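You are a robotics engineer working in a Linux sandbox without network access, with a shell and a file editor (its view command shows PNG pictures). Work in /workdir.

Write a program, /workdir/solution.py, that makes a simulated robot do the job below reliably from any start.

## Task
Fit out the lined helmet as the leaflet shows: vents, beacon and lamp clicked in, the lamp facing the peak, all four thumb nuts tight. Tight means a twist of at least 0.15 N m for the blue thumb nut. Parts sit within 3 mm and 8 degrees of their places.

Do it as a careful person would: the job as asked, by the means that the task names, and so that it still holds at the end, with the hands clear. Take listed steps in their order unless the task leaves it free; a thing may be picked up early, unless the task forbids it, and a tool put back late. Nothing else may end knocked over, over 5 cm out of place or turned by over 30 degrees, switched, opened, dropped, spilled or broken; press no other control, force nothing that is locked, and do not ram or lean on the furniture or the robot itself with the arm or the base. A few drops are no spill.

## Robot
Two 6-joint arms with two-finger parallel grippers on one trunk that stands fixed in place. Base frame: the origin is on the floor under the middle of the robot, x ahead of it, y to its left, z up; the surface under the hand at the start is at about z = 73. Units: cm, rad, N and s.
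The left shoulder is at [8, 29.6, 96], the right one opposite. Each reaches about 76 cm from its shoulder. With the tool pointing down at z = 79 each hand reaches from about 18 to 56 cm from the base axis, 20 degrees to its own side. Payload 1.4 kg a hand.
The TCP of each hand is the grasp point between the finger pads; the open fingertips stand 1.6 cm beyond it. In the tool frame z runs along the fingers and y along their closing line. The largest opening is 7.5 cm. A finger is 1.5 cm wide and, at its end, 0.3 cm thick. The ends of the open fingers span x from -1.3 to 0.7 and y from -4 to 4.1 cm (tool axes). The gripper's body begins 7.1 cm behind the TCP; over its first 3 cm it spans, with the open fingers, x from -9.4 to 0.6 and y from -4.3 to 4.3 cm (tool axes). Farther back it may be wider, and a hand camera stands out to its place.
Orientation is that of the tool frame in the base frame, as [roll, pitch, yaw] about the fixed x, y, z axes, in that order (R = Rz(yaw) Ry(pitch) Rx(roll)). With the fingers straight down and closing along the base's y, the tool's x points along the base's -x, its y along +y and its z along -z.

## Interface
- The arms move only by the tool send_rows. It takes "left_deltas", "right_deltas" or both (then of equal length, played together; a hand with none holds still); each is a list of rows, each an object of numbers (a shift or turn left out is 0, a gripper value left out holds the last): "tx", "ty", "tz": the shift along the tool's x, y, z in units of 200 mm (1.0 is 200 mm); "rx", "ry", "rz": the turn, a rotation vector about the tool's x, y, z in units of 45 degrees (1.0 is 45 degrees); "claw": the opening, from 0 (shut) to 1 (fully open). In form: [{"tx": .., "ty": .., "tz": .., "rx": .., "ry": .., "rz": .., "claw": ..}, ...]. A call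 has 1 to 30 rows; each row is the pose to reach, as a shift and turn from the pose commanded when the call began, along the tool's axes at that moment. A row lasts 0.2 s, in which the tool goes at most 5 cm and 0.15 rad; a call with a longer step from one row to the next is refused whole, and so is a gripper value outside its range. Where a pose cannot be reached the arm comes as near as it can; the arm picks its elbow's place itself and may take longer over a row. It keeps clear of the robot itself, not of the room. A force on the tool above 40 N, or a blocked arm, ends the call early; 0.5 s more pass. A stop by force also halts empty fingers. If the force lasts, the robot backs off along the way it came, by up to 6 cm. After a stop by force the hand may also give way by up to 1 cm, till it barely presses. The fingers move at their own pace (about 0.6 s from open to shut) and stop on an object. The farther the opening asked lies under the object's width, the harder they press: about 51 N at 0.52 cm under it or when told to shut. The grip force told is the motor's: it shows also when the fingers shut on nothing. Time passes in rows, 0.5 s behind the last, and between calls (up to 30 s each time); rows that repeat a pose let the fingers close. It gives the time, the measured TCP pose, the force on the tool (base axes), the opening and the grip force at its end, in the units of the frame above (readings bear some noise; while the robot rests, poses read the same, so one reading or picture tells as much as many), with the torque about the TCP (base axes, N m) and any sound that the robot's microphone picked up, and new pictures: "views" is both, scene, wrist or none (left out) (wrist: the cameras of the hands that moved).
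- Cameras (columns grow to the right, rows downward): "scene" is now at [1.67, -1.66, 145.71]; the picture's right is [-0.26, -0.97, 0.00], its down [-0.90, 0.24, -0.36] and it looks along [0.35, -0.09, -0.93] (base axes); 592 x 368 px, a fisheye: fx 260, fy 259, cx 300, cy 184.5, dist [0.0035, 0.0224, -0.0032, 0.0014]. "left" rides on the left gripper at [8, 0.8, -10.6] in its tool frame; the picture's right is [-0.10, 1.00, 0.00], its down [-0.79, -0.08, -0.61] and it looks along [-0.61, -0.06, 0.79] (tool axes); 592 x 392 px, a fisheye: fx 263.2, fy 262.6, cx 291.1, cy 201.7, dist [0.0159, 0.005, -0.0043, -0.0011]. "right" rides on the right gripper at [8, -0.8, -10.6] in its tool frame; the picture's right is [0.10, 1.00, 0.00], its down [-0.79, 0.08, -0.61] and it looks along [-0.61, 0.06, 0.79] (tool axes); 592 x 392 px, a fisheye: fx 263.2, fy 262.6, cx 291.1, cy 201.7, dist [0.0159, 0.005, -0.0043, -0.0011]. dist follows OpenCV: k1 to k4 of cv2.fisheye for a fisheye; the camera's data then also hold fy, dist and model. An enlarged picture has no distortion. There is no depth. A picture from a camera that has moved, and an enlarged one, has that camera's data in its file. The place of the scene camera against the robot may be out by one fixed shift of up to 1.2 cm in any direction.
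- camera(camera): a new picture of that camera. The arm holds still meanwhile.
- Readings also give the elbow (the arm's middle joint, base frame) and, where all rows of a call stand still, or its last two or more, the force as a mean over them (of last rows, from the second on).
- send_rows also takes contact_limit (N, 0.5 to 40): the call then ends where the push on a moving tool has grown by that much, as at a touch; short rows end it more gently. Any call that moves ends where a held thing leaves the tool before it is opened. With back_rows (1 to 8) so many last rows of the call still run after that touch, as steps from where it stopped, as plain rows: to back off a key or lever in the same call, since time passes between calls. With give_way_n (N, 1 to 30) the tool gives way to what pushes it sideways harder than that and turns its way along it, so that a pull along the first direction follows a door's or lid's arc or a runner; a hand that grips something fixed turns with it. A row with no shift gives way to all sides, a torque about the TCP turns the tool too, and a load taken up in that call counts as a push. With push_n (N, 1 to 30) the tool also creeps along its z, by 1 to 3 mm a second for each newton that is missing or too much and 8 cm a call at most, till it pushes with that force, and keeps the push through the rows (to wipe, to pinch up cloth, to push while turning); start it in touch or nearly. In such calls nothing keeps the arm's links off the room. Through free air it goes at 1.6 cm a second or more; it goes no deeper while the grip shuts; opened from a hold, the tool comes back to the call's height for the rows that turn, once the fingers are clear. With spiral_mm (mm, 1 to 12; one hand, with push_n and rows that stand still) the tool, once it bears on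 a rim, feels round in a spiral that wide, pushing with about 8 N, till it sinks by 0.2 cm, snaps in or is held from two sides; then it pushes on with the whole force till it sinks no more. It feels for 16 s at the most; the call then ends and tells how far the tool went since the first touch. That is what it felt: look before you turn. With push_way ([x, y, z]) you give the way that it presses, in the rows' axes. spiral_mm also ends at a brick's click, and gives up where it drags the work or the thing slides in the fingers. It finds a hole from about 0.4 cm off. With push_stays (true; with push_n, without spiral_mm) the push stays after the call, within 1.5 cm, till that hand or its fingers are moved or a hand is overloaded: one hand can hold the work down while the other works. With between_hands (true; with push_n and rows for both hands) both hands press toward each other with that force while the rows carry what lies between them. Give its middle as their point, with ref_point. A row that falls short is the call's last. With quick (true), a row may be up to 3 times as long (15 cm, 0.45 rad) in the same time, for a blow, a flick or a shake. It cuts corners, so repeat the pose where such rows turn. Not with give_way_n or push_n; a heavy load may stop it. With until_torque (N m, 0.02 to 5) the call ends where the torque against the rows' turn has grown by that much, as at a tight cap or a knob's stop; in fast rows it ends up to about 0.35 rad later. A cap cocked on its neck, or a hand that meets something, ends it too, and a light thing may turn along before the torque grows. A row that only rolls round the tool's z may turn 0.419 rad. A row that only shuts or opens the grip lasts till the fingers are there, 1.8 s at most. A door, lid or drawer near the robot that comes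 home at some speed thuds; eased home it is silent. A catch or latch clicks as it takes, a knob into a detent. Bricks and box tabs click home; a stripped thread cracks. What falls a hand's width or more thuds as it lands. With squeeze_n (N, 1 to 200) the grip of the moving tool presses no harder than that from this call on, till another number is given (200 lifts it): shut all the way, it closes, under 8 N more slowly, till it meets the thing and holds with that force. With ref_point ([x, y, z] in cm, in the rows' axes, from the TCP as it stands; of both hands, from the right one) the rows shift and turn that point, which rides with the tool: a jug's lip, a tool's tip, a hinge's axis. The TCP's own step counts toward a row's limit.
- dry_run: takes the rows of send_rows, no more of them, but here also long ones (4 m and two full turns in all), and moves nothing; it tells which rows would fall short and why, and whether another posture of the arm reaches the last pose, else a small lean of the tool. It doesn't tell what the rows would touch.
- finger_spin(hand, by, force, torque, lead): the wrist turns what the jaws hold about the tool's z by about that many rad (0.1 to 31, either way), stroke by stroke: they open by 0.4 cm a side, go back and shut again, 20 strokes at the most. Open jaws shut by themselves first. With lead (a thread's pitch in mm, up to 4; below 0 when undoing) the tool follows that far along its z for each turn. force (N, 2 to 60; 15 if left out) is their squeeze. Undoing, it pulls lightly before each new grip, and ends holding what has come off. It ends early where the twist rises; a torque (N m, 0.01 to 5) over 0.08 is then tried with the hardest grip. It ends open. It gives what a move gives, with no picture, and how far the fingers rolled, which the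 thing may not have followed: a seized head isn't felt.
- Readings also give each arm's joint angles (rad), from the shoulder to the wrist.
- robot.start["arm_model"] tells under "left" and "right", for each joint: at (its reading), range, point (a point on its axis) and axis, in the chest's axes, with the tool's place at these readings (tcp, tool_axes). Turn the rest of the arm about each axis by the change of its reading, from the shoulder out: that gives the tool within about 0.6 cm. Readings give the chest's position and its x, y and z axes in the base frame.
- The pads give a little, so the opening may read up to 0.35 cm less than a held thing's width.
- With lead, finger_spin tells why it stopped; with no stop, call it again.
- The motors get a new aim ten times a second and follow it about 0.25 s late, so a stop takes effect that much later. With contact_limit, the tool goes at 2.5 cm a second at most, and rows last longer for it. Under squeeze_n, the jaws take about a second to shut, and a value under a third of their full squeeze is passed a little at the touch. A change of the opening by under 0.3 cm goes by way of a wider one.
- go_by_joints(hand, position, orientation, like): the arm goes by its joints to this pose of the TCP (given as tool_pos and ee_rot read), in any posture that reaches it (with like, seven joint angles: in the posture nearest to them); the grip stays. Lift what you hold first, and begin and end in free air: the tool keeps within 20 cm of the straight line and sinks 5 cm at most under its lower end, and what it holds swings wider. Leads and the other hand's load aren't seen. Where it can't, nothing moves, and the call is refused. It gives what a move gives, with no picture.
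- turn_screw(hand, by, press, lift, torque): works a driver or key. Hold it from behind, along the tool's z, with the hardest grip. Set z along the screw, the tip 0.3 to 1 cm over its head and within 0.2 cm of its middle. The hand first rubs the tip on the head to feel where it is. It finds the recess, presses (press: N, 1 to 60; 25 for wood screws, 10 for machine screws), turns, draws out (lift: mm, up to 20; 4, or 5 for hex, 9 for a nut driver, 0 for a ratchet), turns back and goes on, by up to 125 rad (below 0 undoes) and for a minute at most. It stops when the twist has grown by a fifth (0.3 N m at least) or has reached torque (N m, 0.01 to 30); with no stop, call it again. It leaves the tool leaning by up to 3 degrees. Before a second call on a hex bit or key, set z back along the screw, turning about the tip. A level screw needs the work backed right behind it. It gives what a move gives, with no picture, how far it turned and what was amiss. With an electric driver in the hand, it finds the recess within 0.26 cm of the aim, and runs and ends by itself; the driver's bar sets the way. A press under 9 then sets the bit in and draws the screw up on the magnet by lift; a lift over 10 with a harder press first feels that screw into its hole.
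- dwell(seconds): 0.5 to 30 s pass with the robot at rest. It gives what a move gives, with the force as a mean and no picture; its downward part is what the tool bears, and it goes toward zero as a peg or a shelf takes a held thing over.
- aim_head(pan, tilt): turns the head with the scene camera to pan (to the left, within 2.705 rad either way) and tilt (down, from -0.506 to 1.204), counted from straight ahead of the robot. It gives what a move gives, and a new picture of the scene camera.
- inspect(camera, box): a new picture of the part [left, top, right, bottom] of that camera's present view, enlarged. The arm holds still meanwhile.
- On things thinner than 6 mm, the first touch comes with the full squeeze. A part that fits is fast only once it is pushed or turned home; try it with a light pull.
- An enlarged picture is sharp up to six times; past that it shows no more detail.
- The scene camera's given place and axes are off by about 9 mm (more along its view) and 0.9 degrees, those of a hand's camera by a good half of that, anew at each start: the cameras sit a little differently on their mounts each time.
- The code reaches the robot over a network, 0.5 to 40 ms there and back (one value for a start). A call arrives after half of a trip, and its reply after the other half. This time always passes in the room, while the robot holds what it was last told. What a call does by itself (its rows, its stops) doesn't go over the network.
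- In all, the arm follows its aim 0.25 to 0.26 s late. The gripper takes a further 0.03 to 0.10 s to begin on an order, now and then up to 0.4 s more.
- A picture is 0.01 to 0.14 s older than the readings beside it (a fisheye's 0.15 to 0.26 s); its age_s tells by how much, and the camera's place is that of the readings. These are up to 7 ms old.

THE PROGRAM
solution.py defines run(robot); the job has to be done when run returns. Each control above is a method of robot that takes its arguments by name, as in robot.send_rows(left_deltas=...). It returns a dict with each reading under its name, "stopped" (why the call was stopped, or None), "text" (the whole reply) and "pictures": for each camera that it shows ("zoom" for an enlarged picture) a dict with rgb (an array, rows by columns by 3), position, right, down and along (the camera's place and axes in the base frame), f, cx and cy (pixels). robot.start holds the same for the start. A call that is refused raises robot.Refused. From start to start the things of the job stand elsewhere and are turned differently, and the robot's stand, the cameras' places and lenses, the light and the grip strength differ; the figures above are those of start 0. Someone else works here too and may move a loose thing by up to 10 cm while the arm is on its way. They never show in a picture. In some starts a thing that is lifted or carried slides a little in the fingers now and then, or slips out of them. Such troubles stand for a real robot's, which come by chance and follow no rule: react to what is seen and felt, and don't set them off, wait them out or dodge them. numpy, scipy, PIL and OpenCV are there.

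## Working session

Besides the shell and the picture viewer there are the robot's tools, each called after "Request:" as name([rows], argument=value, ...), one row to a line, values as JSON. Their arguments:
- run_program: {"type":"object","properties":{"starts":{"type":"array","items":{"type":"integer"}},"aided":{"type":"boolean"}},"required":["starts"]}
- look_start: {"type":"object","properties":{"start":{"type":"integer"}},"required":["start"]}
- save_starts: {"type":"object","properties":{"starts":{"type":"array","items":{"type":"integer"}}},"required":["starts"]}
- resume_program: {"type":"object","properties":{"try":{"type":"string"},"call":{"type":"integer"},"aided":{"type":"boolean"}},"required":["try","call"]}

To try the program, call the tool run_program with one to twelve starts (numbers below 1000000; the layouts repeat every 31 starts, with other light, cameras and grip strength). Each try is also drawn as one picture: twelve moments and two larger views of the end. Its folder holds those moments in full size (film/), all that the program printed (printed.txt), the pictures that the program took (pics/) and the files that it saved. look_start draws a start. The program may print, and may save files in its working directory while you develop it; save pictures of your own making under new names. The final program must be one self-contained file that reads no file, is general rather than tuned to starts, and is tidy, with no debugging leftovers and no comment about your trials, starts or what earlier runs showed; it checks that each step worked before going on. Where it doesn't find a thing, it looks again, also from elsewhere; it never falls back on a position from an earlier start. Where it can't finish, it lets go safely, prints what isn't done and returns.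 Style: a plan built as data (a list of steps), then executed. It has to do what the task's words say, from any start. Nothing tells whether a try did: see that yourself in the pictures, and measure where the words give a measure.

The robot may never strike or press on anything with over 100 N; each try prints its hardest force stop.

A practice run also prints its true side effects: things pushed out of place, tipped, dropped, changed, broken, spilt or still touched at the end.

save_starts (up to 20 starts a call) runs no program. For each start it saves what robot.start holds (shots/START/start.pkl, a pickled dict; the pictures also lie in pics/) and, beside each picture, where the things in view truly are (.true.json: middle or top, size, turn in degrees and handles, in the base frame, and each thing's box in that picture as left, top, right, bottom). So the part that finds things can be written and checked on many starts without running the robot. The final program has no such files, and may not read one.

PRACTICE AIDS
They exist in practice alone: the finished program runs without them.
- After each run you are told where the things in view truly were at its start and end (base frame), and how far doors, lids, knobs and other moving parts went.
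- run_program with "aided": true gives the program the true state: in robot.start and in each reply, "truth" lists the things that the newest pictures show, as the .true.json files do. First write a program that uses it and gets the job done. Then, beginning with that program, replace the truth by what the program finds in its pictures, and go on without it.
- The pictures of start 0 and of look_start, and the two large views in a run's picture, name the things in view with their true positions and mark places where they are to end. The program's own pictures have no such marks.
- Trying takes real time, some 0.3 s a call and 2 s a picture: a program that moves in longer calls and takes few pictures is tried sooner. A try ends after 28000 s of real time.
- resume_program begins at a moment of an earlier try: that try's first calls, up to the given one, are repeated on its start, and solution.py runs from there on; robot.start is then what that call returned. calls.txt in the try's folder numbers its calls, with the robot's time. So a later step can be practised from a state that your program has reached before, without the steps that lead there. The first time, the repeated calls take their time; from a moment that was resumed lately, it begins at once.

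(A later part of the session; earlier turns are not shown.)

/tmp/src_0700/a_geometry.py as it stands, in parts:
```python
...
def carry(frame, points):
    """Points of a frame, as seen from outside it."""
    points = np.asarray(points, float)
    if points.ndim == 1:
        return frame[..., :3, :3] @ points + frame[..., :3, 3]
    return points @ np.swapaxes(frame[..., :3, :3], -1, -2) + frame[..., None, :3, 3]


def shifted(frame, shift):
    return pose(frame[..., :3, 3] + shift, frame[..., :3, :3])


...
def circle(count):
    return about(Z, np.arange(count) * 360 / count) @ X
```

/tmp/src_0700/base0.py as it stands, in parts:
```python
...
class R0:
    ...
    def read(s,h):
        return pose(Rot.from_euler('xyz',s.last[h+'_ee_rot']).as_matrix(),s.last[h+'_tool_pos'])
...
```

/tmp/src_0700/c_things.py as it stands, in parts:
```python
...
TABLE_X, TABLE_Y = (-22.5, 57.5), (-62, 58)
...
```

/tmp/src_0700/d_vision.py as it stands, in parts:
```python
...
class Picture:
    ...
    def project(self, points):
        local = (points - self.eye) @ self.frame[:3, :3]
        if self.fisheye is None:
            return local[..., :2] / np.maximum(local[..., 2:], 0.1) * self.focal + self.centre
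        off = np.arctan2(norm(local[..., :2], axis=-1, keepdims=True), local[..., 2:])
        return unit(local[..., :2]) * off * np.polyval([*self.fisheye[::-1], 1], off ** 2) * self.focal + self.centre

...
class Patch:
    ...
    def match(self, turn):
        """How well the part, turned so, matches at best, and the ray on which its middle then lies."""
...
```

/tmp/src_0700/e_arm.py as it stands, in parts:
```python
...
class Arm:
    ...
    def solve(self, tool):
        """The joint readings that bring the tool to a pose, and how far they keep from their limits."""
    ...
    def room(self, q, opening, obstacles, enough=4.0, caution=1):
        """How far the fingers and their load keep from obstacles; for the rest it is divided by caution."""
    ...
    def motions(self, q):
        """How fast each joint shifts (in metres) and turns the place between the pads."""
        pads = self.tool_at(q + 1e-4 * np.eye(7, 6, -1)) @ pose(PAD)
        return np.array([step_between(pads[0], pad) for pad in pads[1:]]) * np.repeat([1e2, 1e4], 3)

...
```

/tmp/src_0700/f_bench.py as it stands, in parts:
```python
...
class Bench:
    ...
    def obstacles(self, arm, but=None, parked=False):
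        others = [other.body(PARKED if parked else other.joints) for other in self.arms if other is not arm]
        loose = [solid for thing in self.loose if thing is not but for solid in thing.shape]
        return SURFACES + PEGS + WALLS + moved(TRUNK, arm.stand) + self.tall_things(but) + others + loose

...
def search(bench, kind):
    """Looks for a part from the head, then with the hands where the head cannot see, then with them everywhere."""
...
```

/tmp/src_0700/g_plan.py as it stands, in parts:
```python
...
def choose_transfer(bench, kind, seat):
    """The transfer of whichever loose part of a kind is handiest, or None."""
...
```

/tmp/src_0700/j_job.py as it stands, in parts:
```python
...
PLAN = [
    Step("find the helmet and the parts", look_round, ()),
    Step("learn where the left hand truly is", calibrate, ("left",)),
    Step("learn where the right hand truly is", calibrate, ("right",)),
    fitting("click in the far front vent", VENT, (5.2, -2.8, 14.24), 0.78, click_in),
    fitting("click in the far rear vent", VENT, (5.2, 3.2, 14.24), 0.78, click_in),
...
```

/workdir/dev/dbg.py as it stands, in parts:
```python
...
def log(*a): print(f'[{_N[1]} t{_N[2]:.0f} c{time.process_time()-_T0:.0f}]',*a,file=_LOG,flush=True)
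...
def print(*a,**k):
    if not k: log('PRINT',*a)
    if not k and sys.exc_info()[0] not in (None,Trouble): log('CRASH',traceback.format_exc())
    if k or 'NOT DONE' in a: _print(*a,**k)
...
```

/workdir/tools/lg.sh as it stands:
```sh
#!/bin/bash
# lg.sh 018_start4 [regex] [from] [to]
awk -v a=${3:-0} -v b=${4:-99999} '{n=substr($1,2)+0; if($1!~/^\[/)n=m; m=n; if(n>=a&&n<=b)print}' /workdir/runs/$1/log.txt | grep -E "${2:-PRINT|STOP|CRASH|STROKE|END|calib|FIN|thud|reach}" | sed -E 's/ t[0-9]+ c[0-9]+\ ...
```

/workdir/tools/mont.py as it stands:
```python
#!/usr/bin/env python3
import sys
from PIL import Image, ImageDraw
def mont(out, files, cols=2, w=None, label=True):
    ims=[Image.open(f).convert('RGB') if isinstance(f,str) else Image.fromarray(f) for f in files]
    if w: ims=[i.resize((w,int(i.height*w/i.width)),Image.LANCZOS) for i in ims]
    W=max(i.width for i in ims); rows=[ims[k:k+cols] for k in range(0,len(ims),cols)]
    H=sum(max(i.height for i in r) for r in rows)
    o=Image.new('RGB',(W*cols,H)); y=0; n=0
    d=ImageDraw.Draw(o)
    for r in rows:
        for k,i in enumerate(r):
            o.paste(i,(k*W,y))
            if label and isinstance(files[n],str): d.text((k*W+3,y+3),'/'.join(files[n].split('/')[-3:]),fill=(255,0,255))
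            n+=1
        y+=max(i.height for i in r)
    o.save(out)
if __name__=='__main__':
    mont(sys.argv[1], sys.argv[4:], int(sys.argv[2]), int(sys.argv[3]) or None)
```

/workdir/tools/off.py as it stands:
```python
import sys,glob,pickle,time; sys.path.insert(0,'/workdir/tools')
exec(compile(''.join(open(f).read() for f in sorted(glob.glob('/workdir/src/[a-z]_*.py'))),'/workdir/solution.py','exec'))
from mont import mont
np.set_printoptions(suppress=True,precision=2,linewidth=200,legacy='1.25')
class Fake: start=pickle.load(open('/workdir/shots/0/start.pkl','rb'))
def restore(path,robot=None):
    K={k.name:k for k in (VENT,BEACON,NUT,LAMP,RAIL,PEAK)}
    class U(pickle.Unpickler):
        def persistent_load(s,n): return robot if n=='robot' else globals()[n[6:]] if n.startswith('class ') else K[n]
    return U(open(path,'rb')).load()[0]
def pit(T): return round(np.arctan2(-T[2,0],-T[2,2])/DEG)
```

View /tmp/m.png

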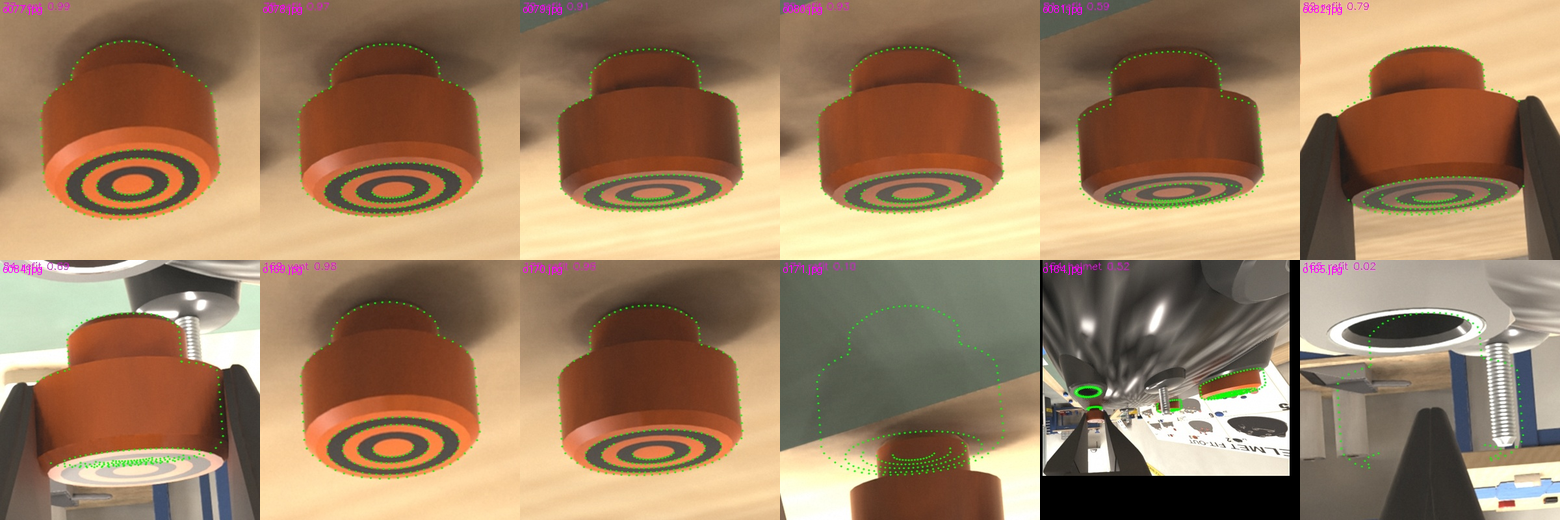

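```bash
cd /workdir && export OMP_NUM_THREADS=1 && cat > /tmp/b.py <<'EOF'
exec(open('/workdir/tools/off.py').read())
b,n=restore('/workdir/runs/021_start63/ck266.pkl'); k,seat,_=PLAN[n].details
tr=choose_transfer(b,k,seat); arm=tr.arm
for sh in ([0,0,0],[.5,-.4,-.3]):
    T=shifted(tr.thing.frame@tr.grasp,sh); q,s=arm.solve(T); print(q,s,'cam',carry(T,arm.mount[:3,3]))
    O=b.obstacles(arm,but=tr.thing); R=[(round(float(arm.room(q,4,[o])),2),i,o.points.mean(0).round(0)) for i,o in enumerate(O)]; print(sorted(R,key=lambda r:r[0])[:4])
    print(np.linalg.svd(arm.motions(q))[1])
EOF
python3 /tmp/b.py; ls runs/021_start63/pics | grep -E "^(15[0-9]|16[0-9])_.*png" | tr '\n' ' '; W=130 tools/lg.sh 021_start63 'PLAN|offset|PRINT|inch' 735 767 | tail -12;  W=130 tools/lg.sh 021_start76 'PLAN|SHOVE|STOP|locate|vant' 148 157 | tail -5
```

```text
[ 0.39  1.38  0.61  0.28  1.45 -0.07] 0.3085329550705893 cam [ 7.11 14.61  4.08]
[(0.73, 14, array([ 0., -0.,  9.])), (0.99, 0, array([ 18., -22.,  -5.])), (1.44, 1, array([-2., -2., -2.])), (2.33, 4, array([9., 9., 2.]))]
[1.89 1.52 1.01 0.38 0.33 0.04]
[ 0.4   1.47  0.44  0.37  1.45 -0.07] 0.13329011828301118 cam [ 7.61 14.21  3.78]
[(0.58, 14, array([ 0., -0.,  9.])), (0.69, 0, array([ 18., -22.,  -5.])), (1.14, 1, array([-2., -2., -2.])), (2.93, 4, array([9., 9., 2.]))]
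[1.89 1.52 1.01 0.38 0.34 0.02]
151_zoom.png 153_zoom.png 157_zoom.png 161_zoom.png 163_zoom.png 165_zoom.png 167_zoom.png 169_zoom.png [750] offset [-.01 -0. -.91] F [5.5 -4. 1.2]
[751] inch [.03 -.02 .34] got [0. 0. 0.]
[752] offset [-.01 0. -.91] F [3.5 -2.3 1.1]
[753] inch [.03 -.02 .34] got [0. 0. 0.]
[754] offset [-.01 0. -.91] F [4.9 -2.1 1.1]
[755] inch [.03 -.02 .34] got [0. 0. 0.]
[756] offset [-.01 0. -.91] F [3.7 -3.5 1.8]
[757] inch [-.03 .02 -.36] got [-.01 -.17 -.39]
[758] offset [-.07 .11 -.6] F [-1.5 1.1 .3]
[760] offset [-.07 .13 -.42] F [4.1 -2.8 3.5]
[765] PRINT screw the rail's rear nut tight: the helmet is not made out from the hand
[767] PRINT screw the rail's rear nut tight: the left arm was stopped: stopped in row 2 (left hand): the force on the tool passed 
[156] STOP stopped in row 6 (left hand): the arm was blocked (hand on something outside); the commanded pose is now the measured o
```

```bash
cd /workdir && cat > tools/seats.py <<'EOF'
import re,sys,glob,numpy as np
for f in sorted(glob.glob(f'/workdir/runs/{sys.argv[1]}_*/log.txt')):
    o=[]; cur=None; best=None
    def flush():
        if cur and cur['h']: o.append(f"{cur['k']}{cur['p']}:{100*np.median(cur['h']):.0f}/{len(cur['h'])}"+cur['x'])
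    plans=[]; H={}
    for l in open(f):
        m=re.match(r'\[(\d+) ',l)
        if not m: continue
        c=int(m[1])
        if (m:=re.search(r'PLAN (\w).*cost ([\d.]+) pitch -?\d+->(-?\d+)',l)):
            plans=[p for p in plans if p[3]==c]+[(float(m[2]),m[1],m[3],c)]
        elif "{'squeeze'" in l: flush(); p=min(plans); cur=dict(k=p[1],p=p[2],h=[],x='',c=-1,on=True)
        elif cur and cur['on'] and (m:=re.search(r'  helmet .* sup ([\d.]+)',l)):
            if c==cur['c']: cur['h'][-1]=max(cur['h'][-1],float(m[1]))
            else: cur['h'].append(float(m[1])); cur['c']=c
        elif cur and cur['on'] and ('PRINT' in l or 'STEP' in l or 'STROKE' in l): cur['on']=False; cur['x']='!' if 'PRINT' in l else ''
    flush(); print(f.split('start')[1][:-8],*o)
EOF
python3 tools/seats.py 021; for s in 63 73 74; do grep -B1 "not made out" runs/021_start$s/log.txt | grep -o "o[0-9]*$" | tr '\n' ' '; echo; done
```

```text
62 v15:89/5 v10:91/5 v-0:95/12 v-0:93/5 b10:88/7 r30:94/11 t25:86/4 t20:92/8 p20:88/10 t20:85/9 t15:88/7 l-50:89/9
63 v30:83/9 v35:76/7 v40:64/10! v-45:83/6 r40:78/9 t25:79/11! t20:89/13 p40:72/47 t25:80/9 l35:88/7!
64 v35:90/7 v30:89/7 v-15:95/7 v25:88/5 b-55:93/7 r25:95/7 t20:94/7 t15:94/7 p15:92/11 t15:87/7 t30:82/4 l20:92/11
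65 v30:92/6 v25:89/5 v-25:94/7 b15:83/8 r25:91/7 t15:88/6 t15:81/7 p-25:96/7 t-45:92/8 l25:85/5
67 v20:90/4 v15:94/6 v10:96/6 v10:92/5 b-5:98/8 r40:87/11 t20:87/5 t25:89/11 p25:90/10 t25:80/7 t-10:90/9 l-50:94/12
68 v15:89/11 v-25:95/9 v15:92/9 v45:71/6 b-5:93/7 r20:89/5 t15:90/6 t15:89/5 p-15:96/8 t10:88/6 t-60:89/8 l20:89/11
69 v25:88/10 v25:83/9 v20:76/8 v40:71/5 b-50:85/50! b-50:81/8 r30:86/7 t15:85/7 t20:86/7 p15:82/10 t20:83/9 t10:90/7 l25:83/7
70 v30:80/7 v20:93/7 v15:87/5 v-10:93/7 b-10:94/6 r10:95/7 t10:95/7 t5:94/5 p-10:92/6 t20:83/10 t5:89/10 l35:89/11
71 v30:96/11 v25:82/6 v-50:91/7 v25:80/7 b20:81/3! r45:83/11 t20:89/6 t30:84/6 p-25:95/12 t30:78/5 t20:84/6 l35:87/11
73 v40:91/5 v30:84/4 v-30:79/7 v-40:92/10 b20:73/9 r40:77/11 t25:78/9 t20:83/10! t20:21/1! t20:82/9! p-25:96/8 t20:74/6 t10:77/6 l-25:89/11
74 v-10:96/7 v20:89/7 v20:78/5 v5:91/9 b-50:88/11! b-50:64/18! b-60:78/6 r5:95/10 t10:94/5 t-10:40/1! t-0:93/7 p-0:68/6! p-0:71/7! p-0:69/8! p-0:77/7 t-10:94/6 l0:94/7
76 v35:80/6 v50:78/5! v50:70/7! v50:70/12! v40:74/6 v-45:94/9 b35:73/10 r-35:94/44 t35:87/8 t30:84/18! t30:82/68! t25:74/44 p25:69/9 t30:72/11 t20:71/5 l30:81/7
o352 o825 
o209 o233 
o305 o383 o476 o534 o608 
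```

```bash
cd /workdir/runs && python3 /workdir/tools/mont.py /tmp/m.png 4 390 021_start63/o345.jpg 021_start63/o818.jpg 021_start73/o202.jpg 021_start73/o226.jpg 021_start74/o298.jpg 021_start74/o376.jpg 021_start74/o469.jpg 021_start74/o601.jpg; cd ..; W=110 tools/lg.sh 021_start74 '.' 906 916 | head -16
```

```text
[906] helmet [-.04 -.09 -.1 .04 -.02 -.04] sup .69 n66 o436
[906] helmet [.29 -.05 -.11 .09 -.02 .17] sup .69 n66 o437
[906] helmet [-.24 -.08 .02 -.01 -.01 -.15] sup .12 n80 o438
[906] helmet [-.28 .05 .04 -.01 -.01 -.2] sup .07 n74 o439
[906] helmet [-.34 -.18 -.21 .13 -.08 -.23] sup .69 n66 o440
[906] helmet [-.34 .13 -.07 .12 -.06 -.24] sup .68 n66 o441
[906] helmet [-.12 .36 -.01 .13 -.04 -.09] sup .62 n80 o442
[906] helmet [.16 .3 -.04 .13 -.02 .11] sup .62 n80 o443
[906] offset [-.17 -.08 -2.69] F [1.4 .4 0.]
[907] inch [-.05 -.02 0.] got [-.48 -.19 -.15]
[908] helmet [-.15 -.11 -.08 .05 -.06 .16] sup .76 n70 o444
[908] offset [.24 .09 -2.53] F [.3 -.3 -1.1]
[909] inch [.33 .13 0.] got [.35 .16 .02]
[910] helmet [-.07 -.04 -.08 .04 -.02 -.06] sup .71 n66 o445
[910] helmet [.27 .01 -.11 .1 -.06 .1] sup .72 n66 o446
[910] helmet [.14 -.23 -.26 .15 -.06 .14] sup .71 n67 o447
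```

View /tmp/m.png

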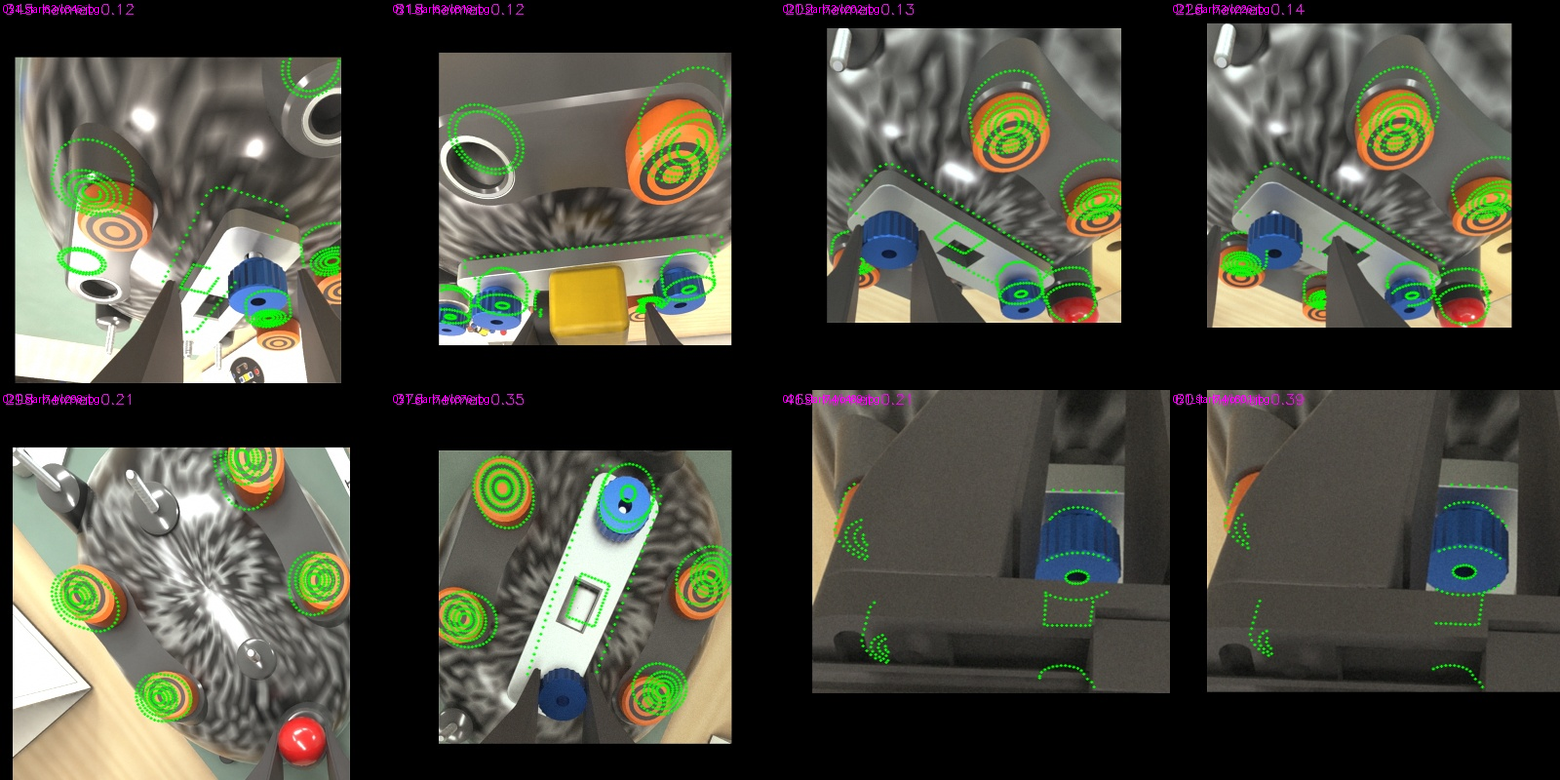

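```bash
cd /workdir && f(){ W=100 tools/lg.sh 021_start$1 'offset|refit|grip|snap|PRINT' $2 $3 | sed -E 's/ F \[.* ([-.0-9]+)\]/ F\1/; s/offset //; s/ n[0-9]+ / /' | tr '\n' ' ' | cut -c1-${4:-1100}; echo; echo; }; f 69 325 446; f 74 335 372; f 63 1040 1200 900; grep -n "STEP lay the peak" runs/021_start63/log.txt
```

```text
[326] [-.07 .13 -.9] F3.5 [329] refit [.02 .01 -.05 .24 -.78 .15] sup .51 o147 [329] refit [.03 -.04 -.05 3.87 -.84 3.14] sup .57 o148 [331] [-.15 -.17 -1.47] F-.6 [333] [-.09 .12 -1.36] F0. [335] [-.15 .04 -1.39] F-.4 [337] [-.04 .05 -.95] F2.4 [339] [-.05 .08 -.96] F3.5 [342] [-.1 .17 -.94] F4.2 [345] [-.14 .22 -.93] F4.2 [348] refit [.01 .01 -.02 -.04 -.12 -.03] sup .56 o156 [348] refit [-.13 .05 .05 -4.38 -6.5 -2.95] sup .56 o157 [350] [0. -.17 -1.19] F-.7 [352] [0. .04 -1.01] F.2 [354] [-.13 .25 -.91] F1.6 [356] [-.16 .28 -.91] F2.6 [359] [-.17 .29 -.92] F3.4 [362] [-.15 .26 -.95] F3.6 [365] refit [-.01 -0. 0. -.04 -.37 -.04] sup .60 o164 [365] refit [.04 .02 -.01 -1.75 5.53 .59] sup .58 o165 [367] [-.12 -.23 -1.22] F-2. [369] [-.12 0. -1.06] F.4 [371] [.01 .05 -1.03] F.5 [373] [.03 .09 -1.03] F-.1 [375] [.03 .09 -1.04] F-.4 [377] [.05 .1 -1.04] F.3 [379] [-.13 .1 -1.09] F.2 [381] [-.13 -.01 -.98] F3. [383] [-.15 .21 -.94] F2.6 [386] [-.16 .23 -.93] F2.5 [389] [-.16 .24 -.94] F3.1 [392] refit [-.01 -.01 .02 -.02 -.01 0.] sup .57 o177 [392] refit [-0. 0. .01 -.98 -.26 .52] sup .5


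[336] [.07 -.09 -1.17] F1.4 [338] [.01 0. -1.15] F1.2 [340] [.12 .03 -.76] F1.5 [342] [.15 .1 -.72] F4.5 [346] grip [3.3] {} 3.33 [348] grip [0] {} 2.62 [349] refit [.04 .03 .08 -.01 .34 .02] sup .61 o122 [349] refit [-.1 .05 -.08 -1.37 -24.65 -.95] sup .71 o123 [350] [-.11 .12 -.76] F.1 [355] grip [3.3] {} 3.32 [357] grip [0] {} 2.65 [358] refit [-.14 .09 -.17 .14 2.27 .05] sup .55 o125 [358] refit [-.15 .08 -.1 .33 3.71 .49] sup .56 o126 [359] [.05 -.08 -.7] F-.6 [364] grip [3.4] {} 3.35 [366] grip [0] {} 2.64 [367] refit [.06 -.01 .15 0. .33 -.01] sup .55 o128 [367] refit [.13 -0. 0. -.78 .73 1.45] sup .53 o129 [368] [-0. -.19 -.31] F.7 [370] [-.02 -.2 -.33] F-2.4 [370] PRINT click in the beacon: the beacon did not click in 


[1050] refit [.04 .01 -.12 .31 .43 .05] sup .80 o406 [1072] refit [.03 -0. -.12 .32 .43 -.02] sup .78 o408 [1088] refit [.02 -0. -.05 .34 .36 .08] sup .77 o410 [1104] refit [.04 -0. -.04 .22 .51 .12] sup .77 o412 [1121] refit [.03 -.01 -.04 .29 .3 .14] sup .79 o414 [1133] refit [.22 .06 -.05 -.44 .47 -.02] sup .78 o416 [1135] refit [.09 .28 -.07 -.32 .45 .8] sup .75 o417 [1137] refit [.18 .02 .01 -.33 .48 -.02] sup .74 o418 [1139] refit [0. .02 -.05 -.36 .45 -.31] sup .74 o419 [1140] grip [0] {'squeeze': 12} 1.4 [1141] grip [0] {} 1.3 [1143] refit [.02 .01 .01 .39 -1.9 -.35] sup .75 o420 [1143] refit [.02 .02 .01 .51 -1.9 -.26] sup .75 o421 [1146] refit [.01 .02 -.01 -.02 .05 .01] sup .77 o422 [1148] [-.12 .31 -2.38] F1.1 [1150] [-.02 .18 -2.13] F1.4 [1152] [.08 .23 -2.37] F-1.8 [1154] [-.11 .03 -2.16] F1.8 [1156] [-.13 .04 -2.31] F-.1 [1158] [-.06 -.02 -2.51] F-.1 [1160] [-.02 -.06 -2.1


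832:[1128 t1769 c298] STEP lay the peak on its studs
```

```bash
cd /workdir/runs && python3 /workdir/tools/mont.py /tmp/m.png 5 310 021_start69/o{147,156,177}.jpg 021_start74/o{115,122,123,128}.jpg 021_start63/o{422,423}.jpg $(grep -A12 "STEP click in the beacon" 021_start64/log.txt | grep refit | tail -1 | grep -o "o[0-9]*$" | sed -E 's/o([0-9]+)/021_start64\/o\1.jpg/'); cd ..; W=100 tools/lg.sh 021_start69 'PLAN|locate|refit|grip' 280 312 | tail -12
```

```text
[294] grip [4.7] {} 4.74
[295] PLAN beacon [-5. 47.5 1.61] tilt 42 yaw 120 left w2.8 cost .6 pitch -8->-50 seat beacon [-0. 9
[298] locate beacon [-4.89 47.43 1.42] tilt 41 yaw 124 sup .85 n107 o133
[300] refit [.04 -.14 -.23 .51 .81 -.27] sup .78 n121 o134
[302] refit [-.08 .04 -.02 5.99 5.3 -3.28] sup .73 n138 o135
[304] refit [.05 .01 .05 1.48 .82 -.59] sup .73 n142 o136
[305] grip [0] {'squeeze': 12} 2.69
[306] grip [0] {} 2.62
[308] refit [-.34 -.05 .28 -.26 .06 -.42] sup .67 n111 o137
[308] refit [-.49 -.08 .47 -2.41 -1.27 -1.39] sup .80 n107 o138
[312] refit [.36 .1 -.27 -.39 7.74 -.4] sup .60 n115 o139
[312] refit [.63 .06 -.5 4.21 18.32 4.59] sup .67 n143 o140
```

View /tmp/m.png

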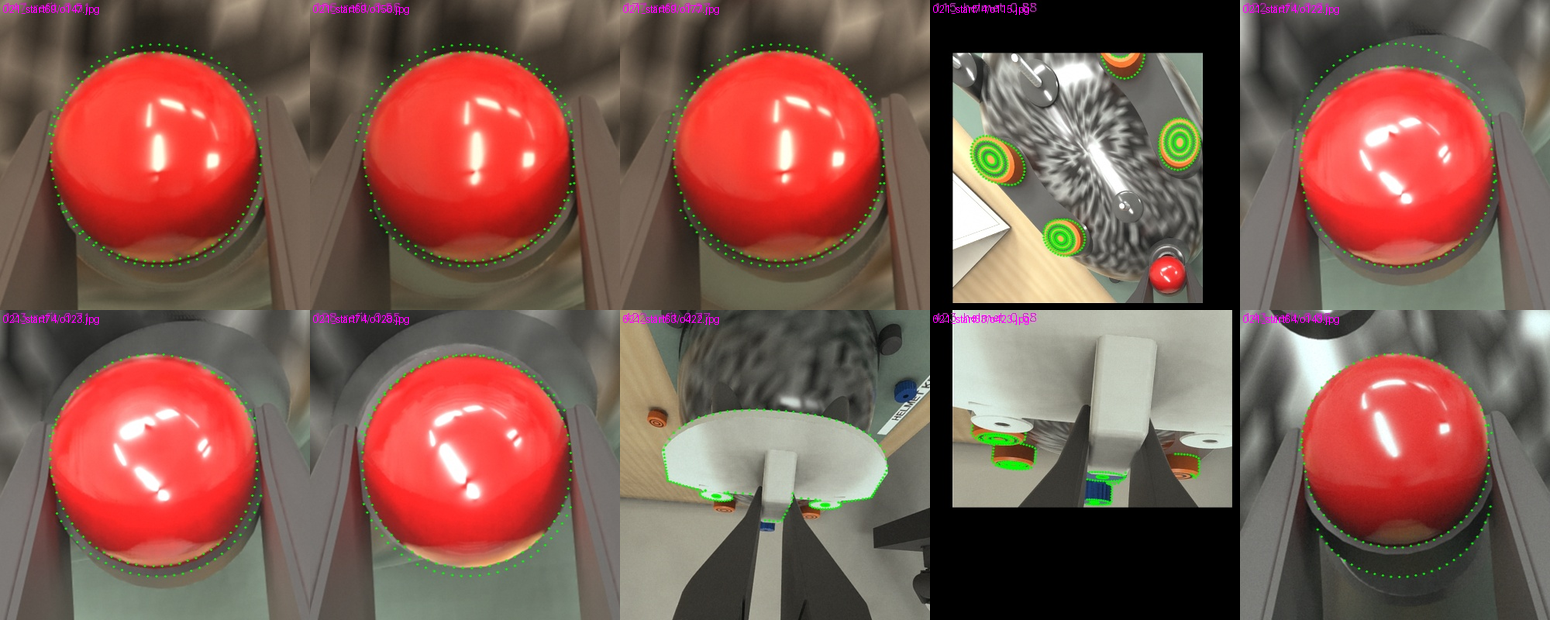

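```bash
cd /workdir
cat > /tmp/b.py <<'EOF'
exec(open('/workdir/tools/off.py').read())
import re
A=[]
for s in (63,74,62,76):
    ck=sorted(glob.glob(f'/workdir/runs/021_start{s}/ck*.pkl'),key=lambda f:int(re.findall(r'ck(\d+)',f)[0]))
    b=restore(ck[0])[0]; p=b.overview; im=cv2.resize(p.rgb,None,fx=1.4,fy=1.4)
    C=np.array([(x,y,0) for x,y in zip(np.repeat(TABLE_X,2),(*TABLE_Y,*TABLE_Y[::-1]))])
    for a,c in zip(C,np.roll(C,1,0)):
        for u in p.project(np.linspace(a,c,40)): cv2.circle(im,tuple(int(v*1.4) for v in u),1,(255,0,255),-1)
    A.append(im)
cv2.imwrite('/tmp/m.png',np.vstack([np.hstack(A[:2]),np.hstack(A[2:])])[...,::-1])
EOF
python3 /tmp/b.py
```

```text
(no output)
```

View /tmp/m.png

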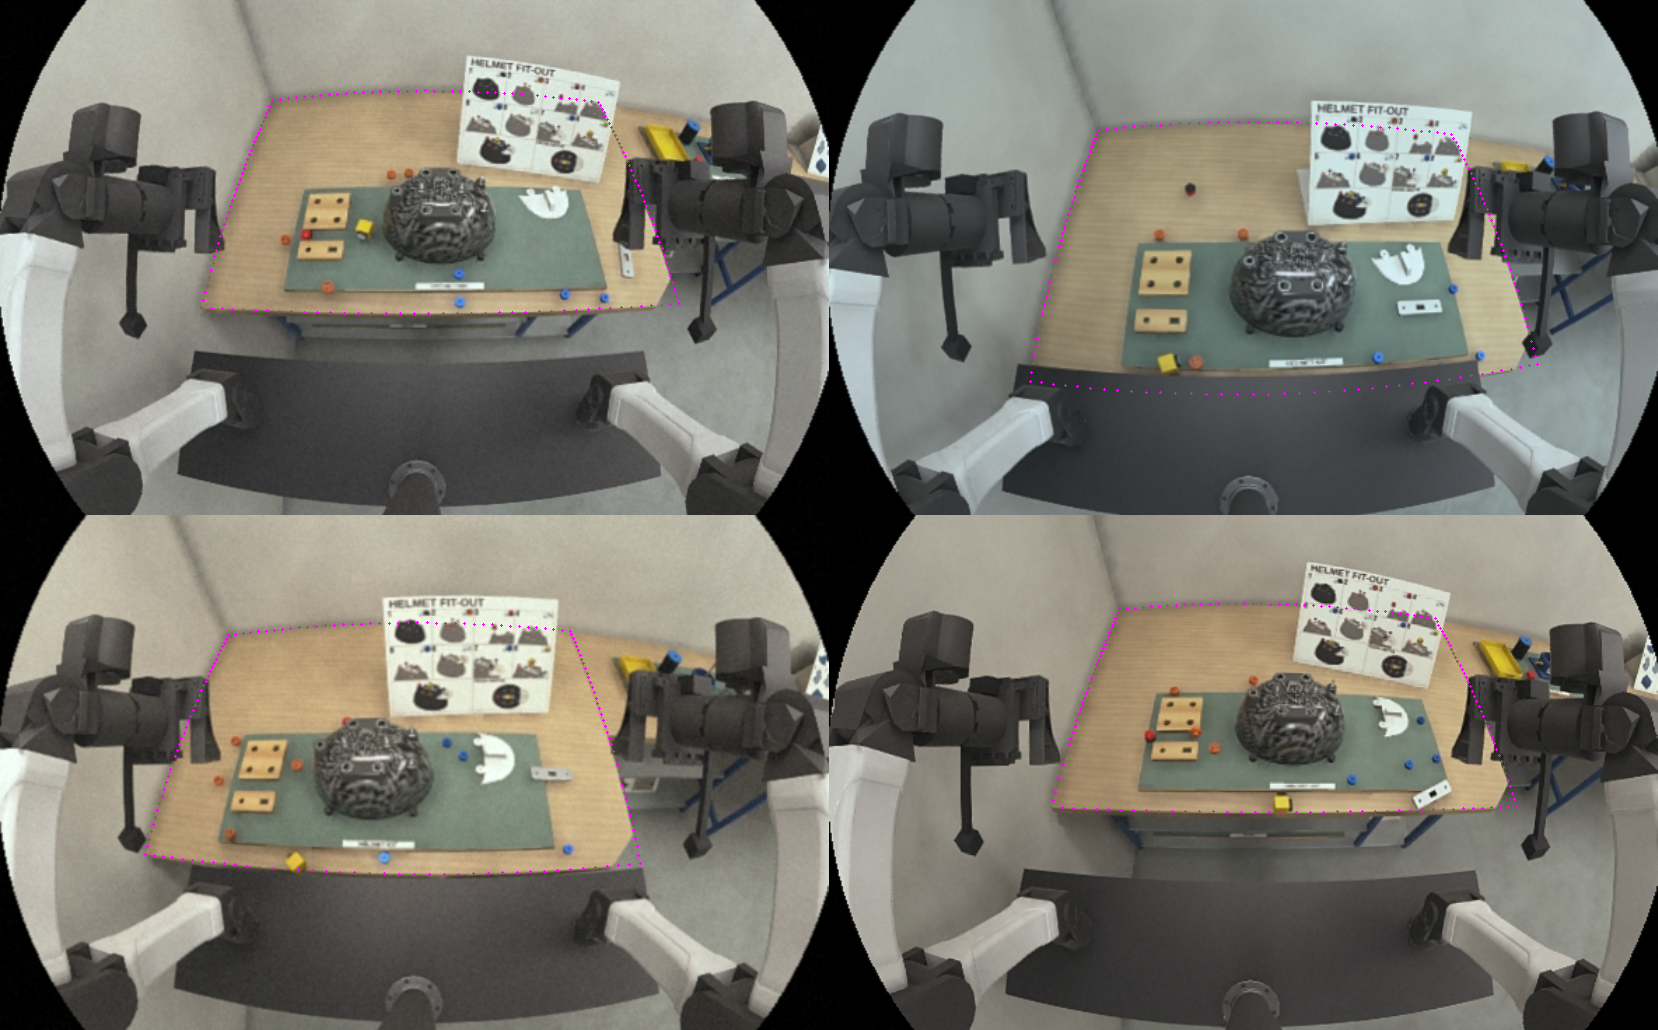

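```bash
cd /workdir && W=120 tools/lg.sh 021_start71 'SHOVE|PLAN b|grip|PRINT' 275 508 | sed -E 's/beacon //g; s/tilt /t/; s/yaw /y/; s/cost /c/; s/left/L/; s/ REST.*//' | awk 'NR<=9 || NR>58' | cut -c1-90 | tail -22; echo; for s in 62 63 64 65 67 68 69 70 71 73 74 76; do echo -n "$s: "; grep -c "snap" runs/021_start$s/log.txt | tr '\n' ' '; done; echo; W=100 tools/lg.sh 021_start64 'PLAN|refit|grip|PRINT' 250 274 | tail -12
```

```text
[278] PLAN [19.69 34.02 1.41] t90 y88 L w2.9 c7.6 pitch 45->-9
[281] SHOVE [21.54 32.76 1.43] t90 y100 L [0. 1.7 0.] 0 c.0
[284] SHOVE [21.3 32.45 1.4] t90 y98 L [-2.2 0. 0.] 0 c.0
[293] PLAN [19.71 32.32 1.43] t90 y99 L w3 c10.7 pitch 45->-10
[296] SHOVE [21.69 33.12 1.43] t90 y113 L [-2.42 1.4 0.] 0 c.4
[299] SHOVE [21.21 32.76 1.41] t90 y113 L [-1.91 1.1 0.] 0 c.0
[308] PLAN [19.8 33.51 1.42] t90 y113 L w2.8 c1.9 pitch 40->-50 seat [0. 9.4 15.14] tilt 0
[311] SHOVE [22.04 32.47 1.42] t90 y117 L [-2.8 0. 0.] 0 c.0
[314] SHOVE [22.01 31.58 1.45] t90 y117 L [-2.42 1.4 0.] .9 c.5
[507] PRINT click in the beacon: the slipped out of the fingers

62: 6 63: 4 64: 6 65: 4 67: 6 68: 6 69: 6 70: 6 71: 5 73: 6 74: 6 76: 5 
[253] PLAN vent [-15.01 33.72 2.73] tilt 117 yaw 6 left w2.6 cost 4.3 pitch -42->21 REST vent [-15. 
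[257] PLAN vent [16.88 3.88 .96] tilt 0 yaw -1 left w2.6 cost 7.8 pitch 45->-8 REST vent [-15. -2.5 
[257] PLAN vent [-14.74 34.03 2.34] tilt 54 yaw 178 right w2.6 cost .6 pitch 44->-10 seat vent [-5.2
[263] refit [.03 -.11 .13 .62 .13 .05] sup .90 n264 o88
[265] refit [.1 -.38 -.01 .1 -.03 -.08] sup .69 n262 o89
[267] refit [-.05 -.07 .12 -.7 .02 .26] sup .41 n258 o90
[269] refit [.23 -.33 .04 -.16 -.14 -.02] sup .45 n259 o91
[270] grip [0] {'squeeze': 12} 2.5
[271] grip [0] {} 2.44
[273] refit [.01 .04 -.14 .03 2.53 .01] sup .29 n224 o92
[273] refit [-.05 0. .13 -3.45 -43.95 -6.05] sup .28 n255 o93
[273] PRINT click in the near front vent: the vent slipped out of the fingers
```

```bash
cd /workdir/runs && python3 /workdir/tools/mont.py /tmp/m.png 6 260 021_start64/o0{87,88,89,91,92}.jpg 021_start71/o099.jpg; cd ..; W=120 tools/lg.sh 021_start71 'PLAN b|grip|PRINT|refit|thud' 490 508 | tail -9
```

```text
[491] refit [-.03 -.03 -.18 .2 .23 -.11] sup .80 n104 o152
[494] refit [-.14 -.03 .3 -.06 2.2 .05] sup .72 n105 o153
[494] refit [-.28 -.05 .57 -.38 3.59 .08] sup .74 n104 o154
[504] TEXT ['heard: thud']
[504] grip [3.3] {} 3.34
[506] grip [0] {} .0
[507] refit [-.04 -.1 -.08 .08 -1.11 -.03] sup .11 n94 o158
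[507] refit [1.62 -.02 -.28 2.09 84.51 9.8] sup .38 n80 o159
[507] PRINT click in the beacon: the beacon slipped out of the fingers
```

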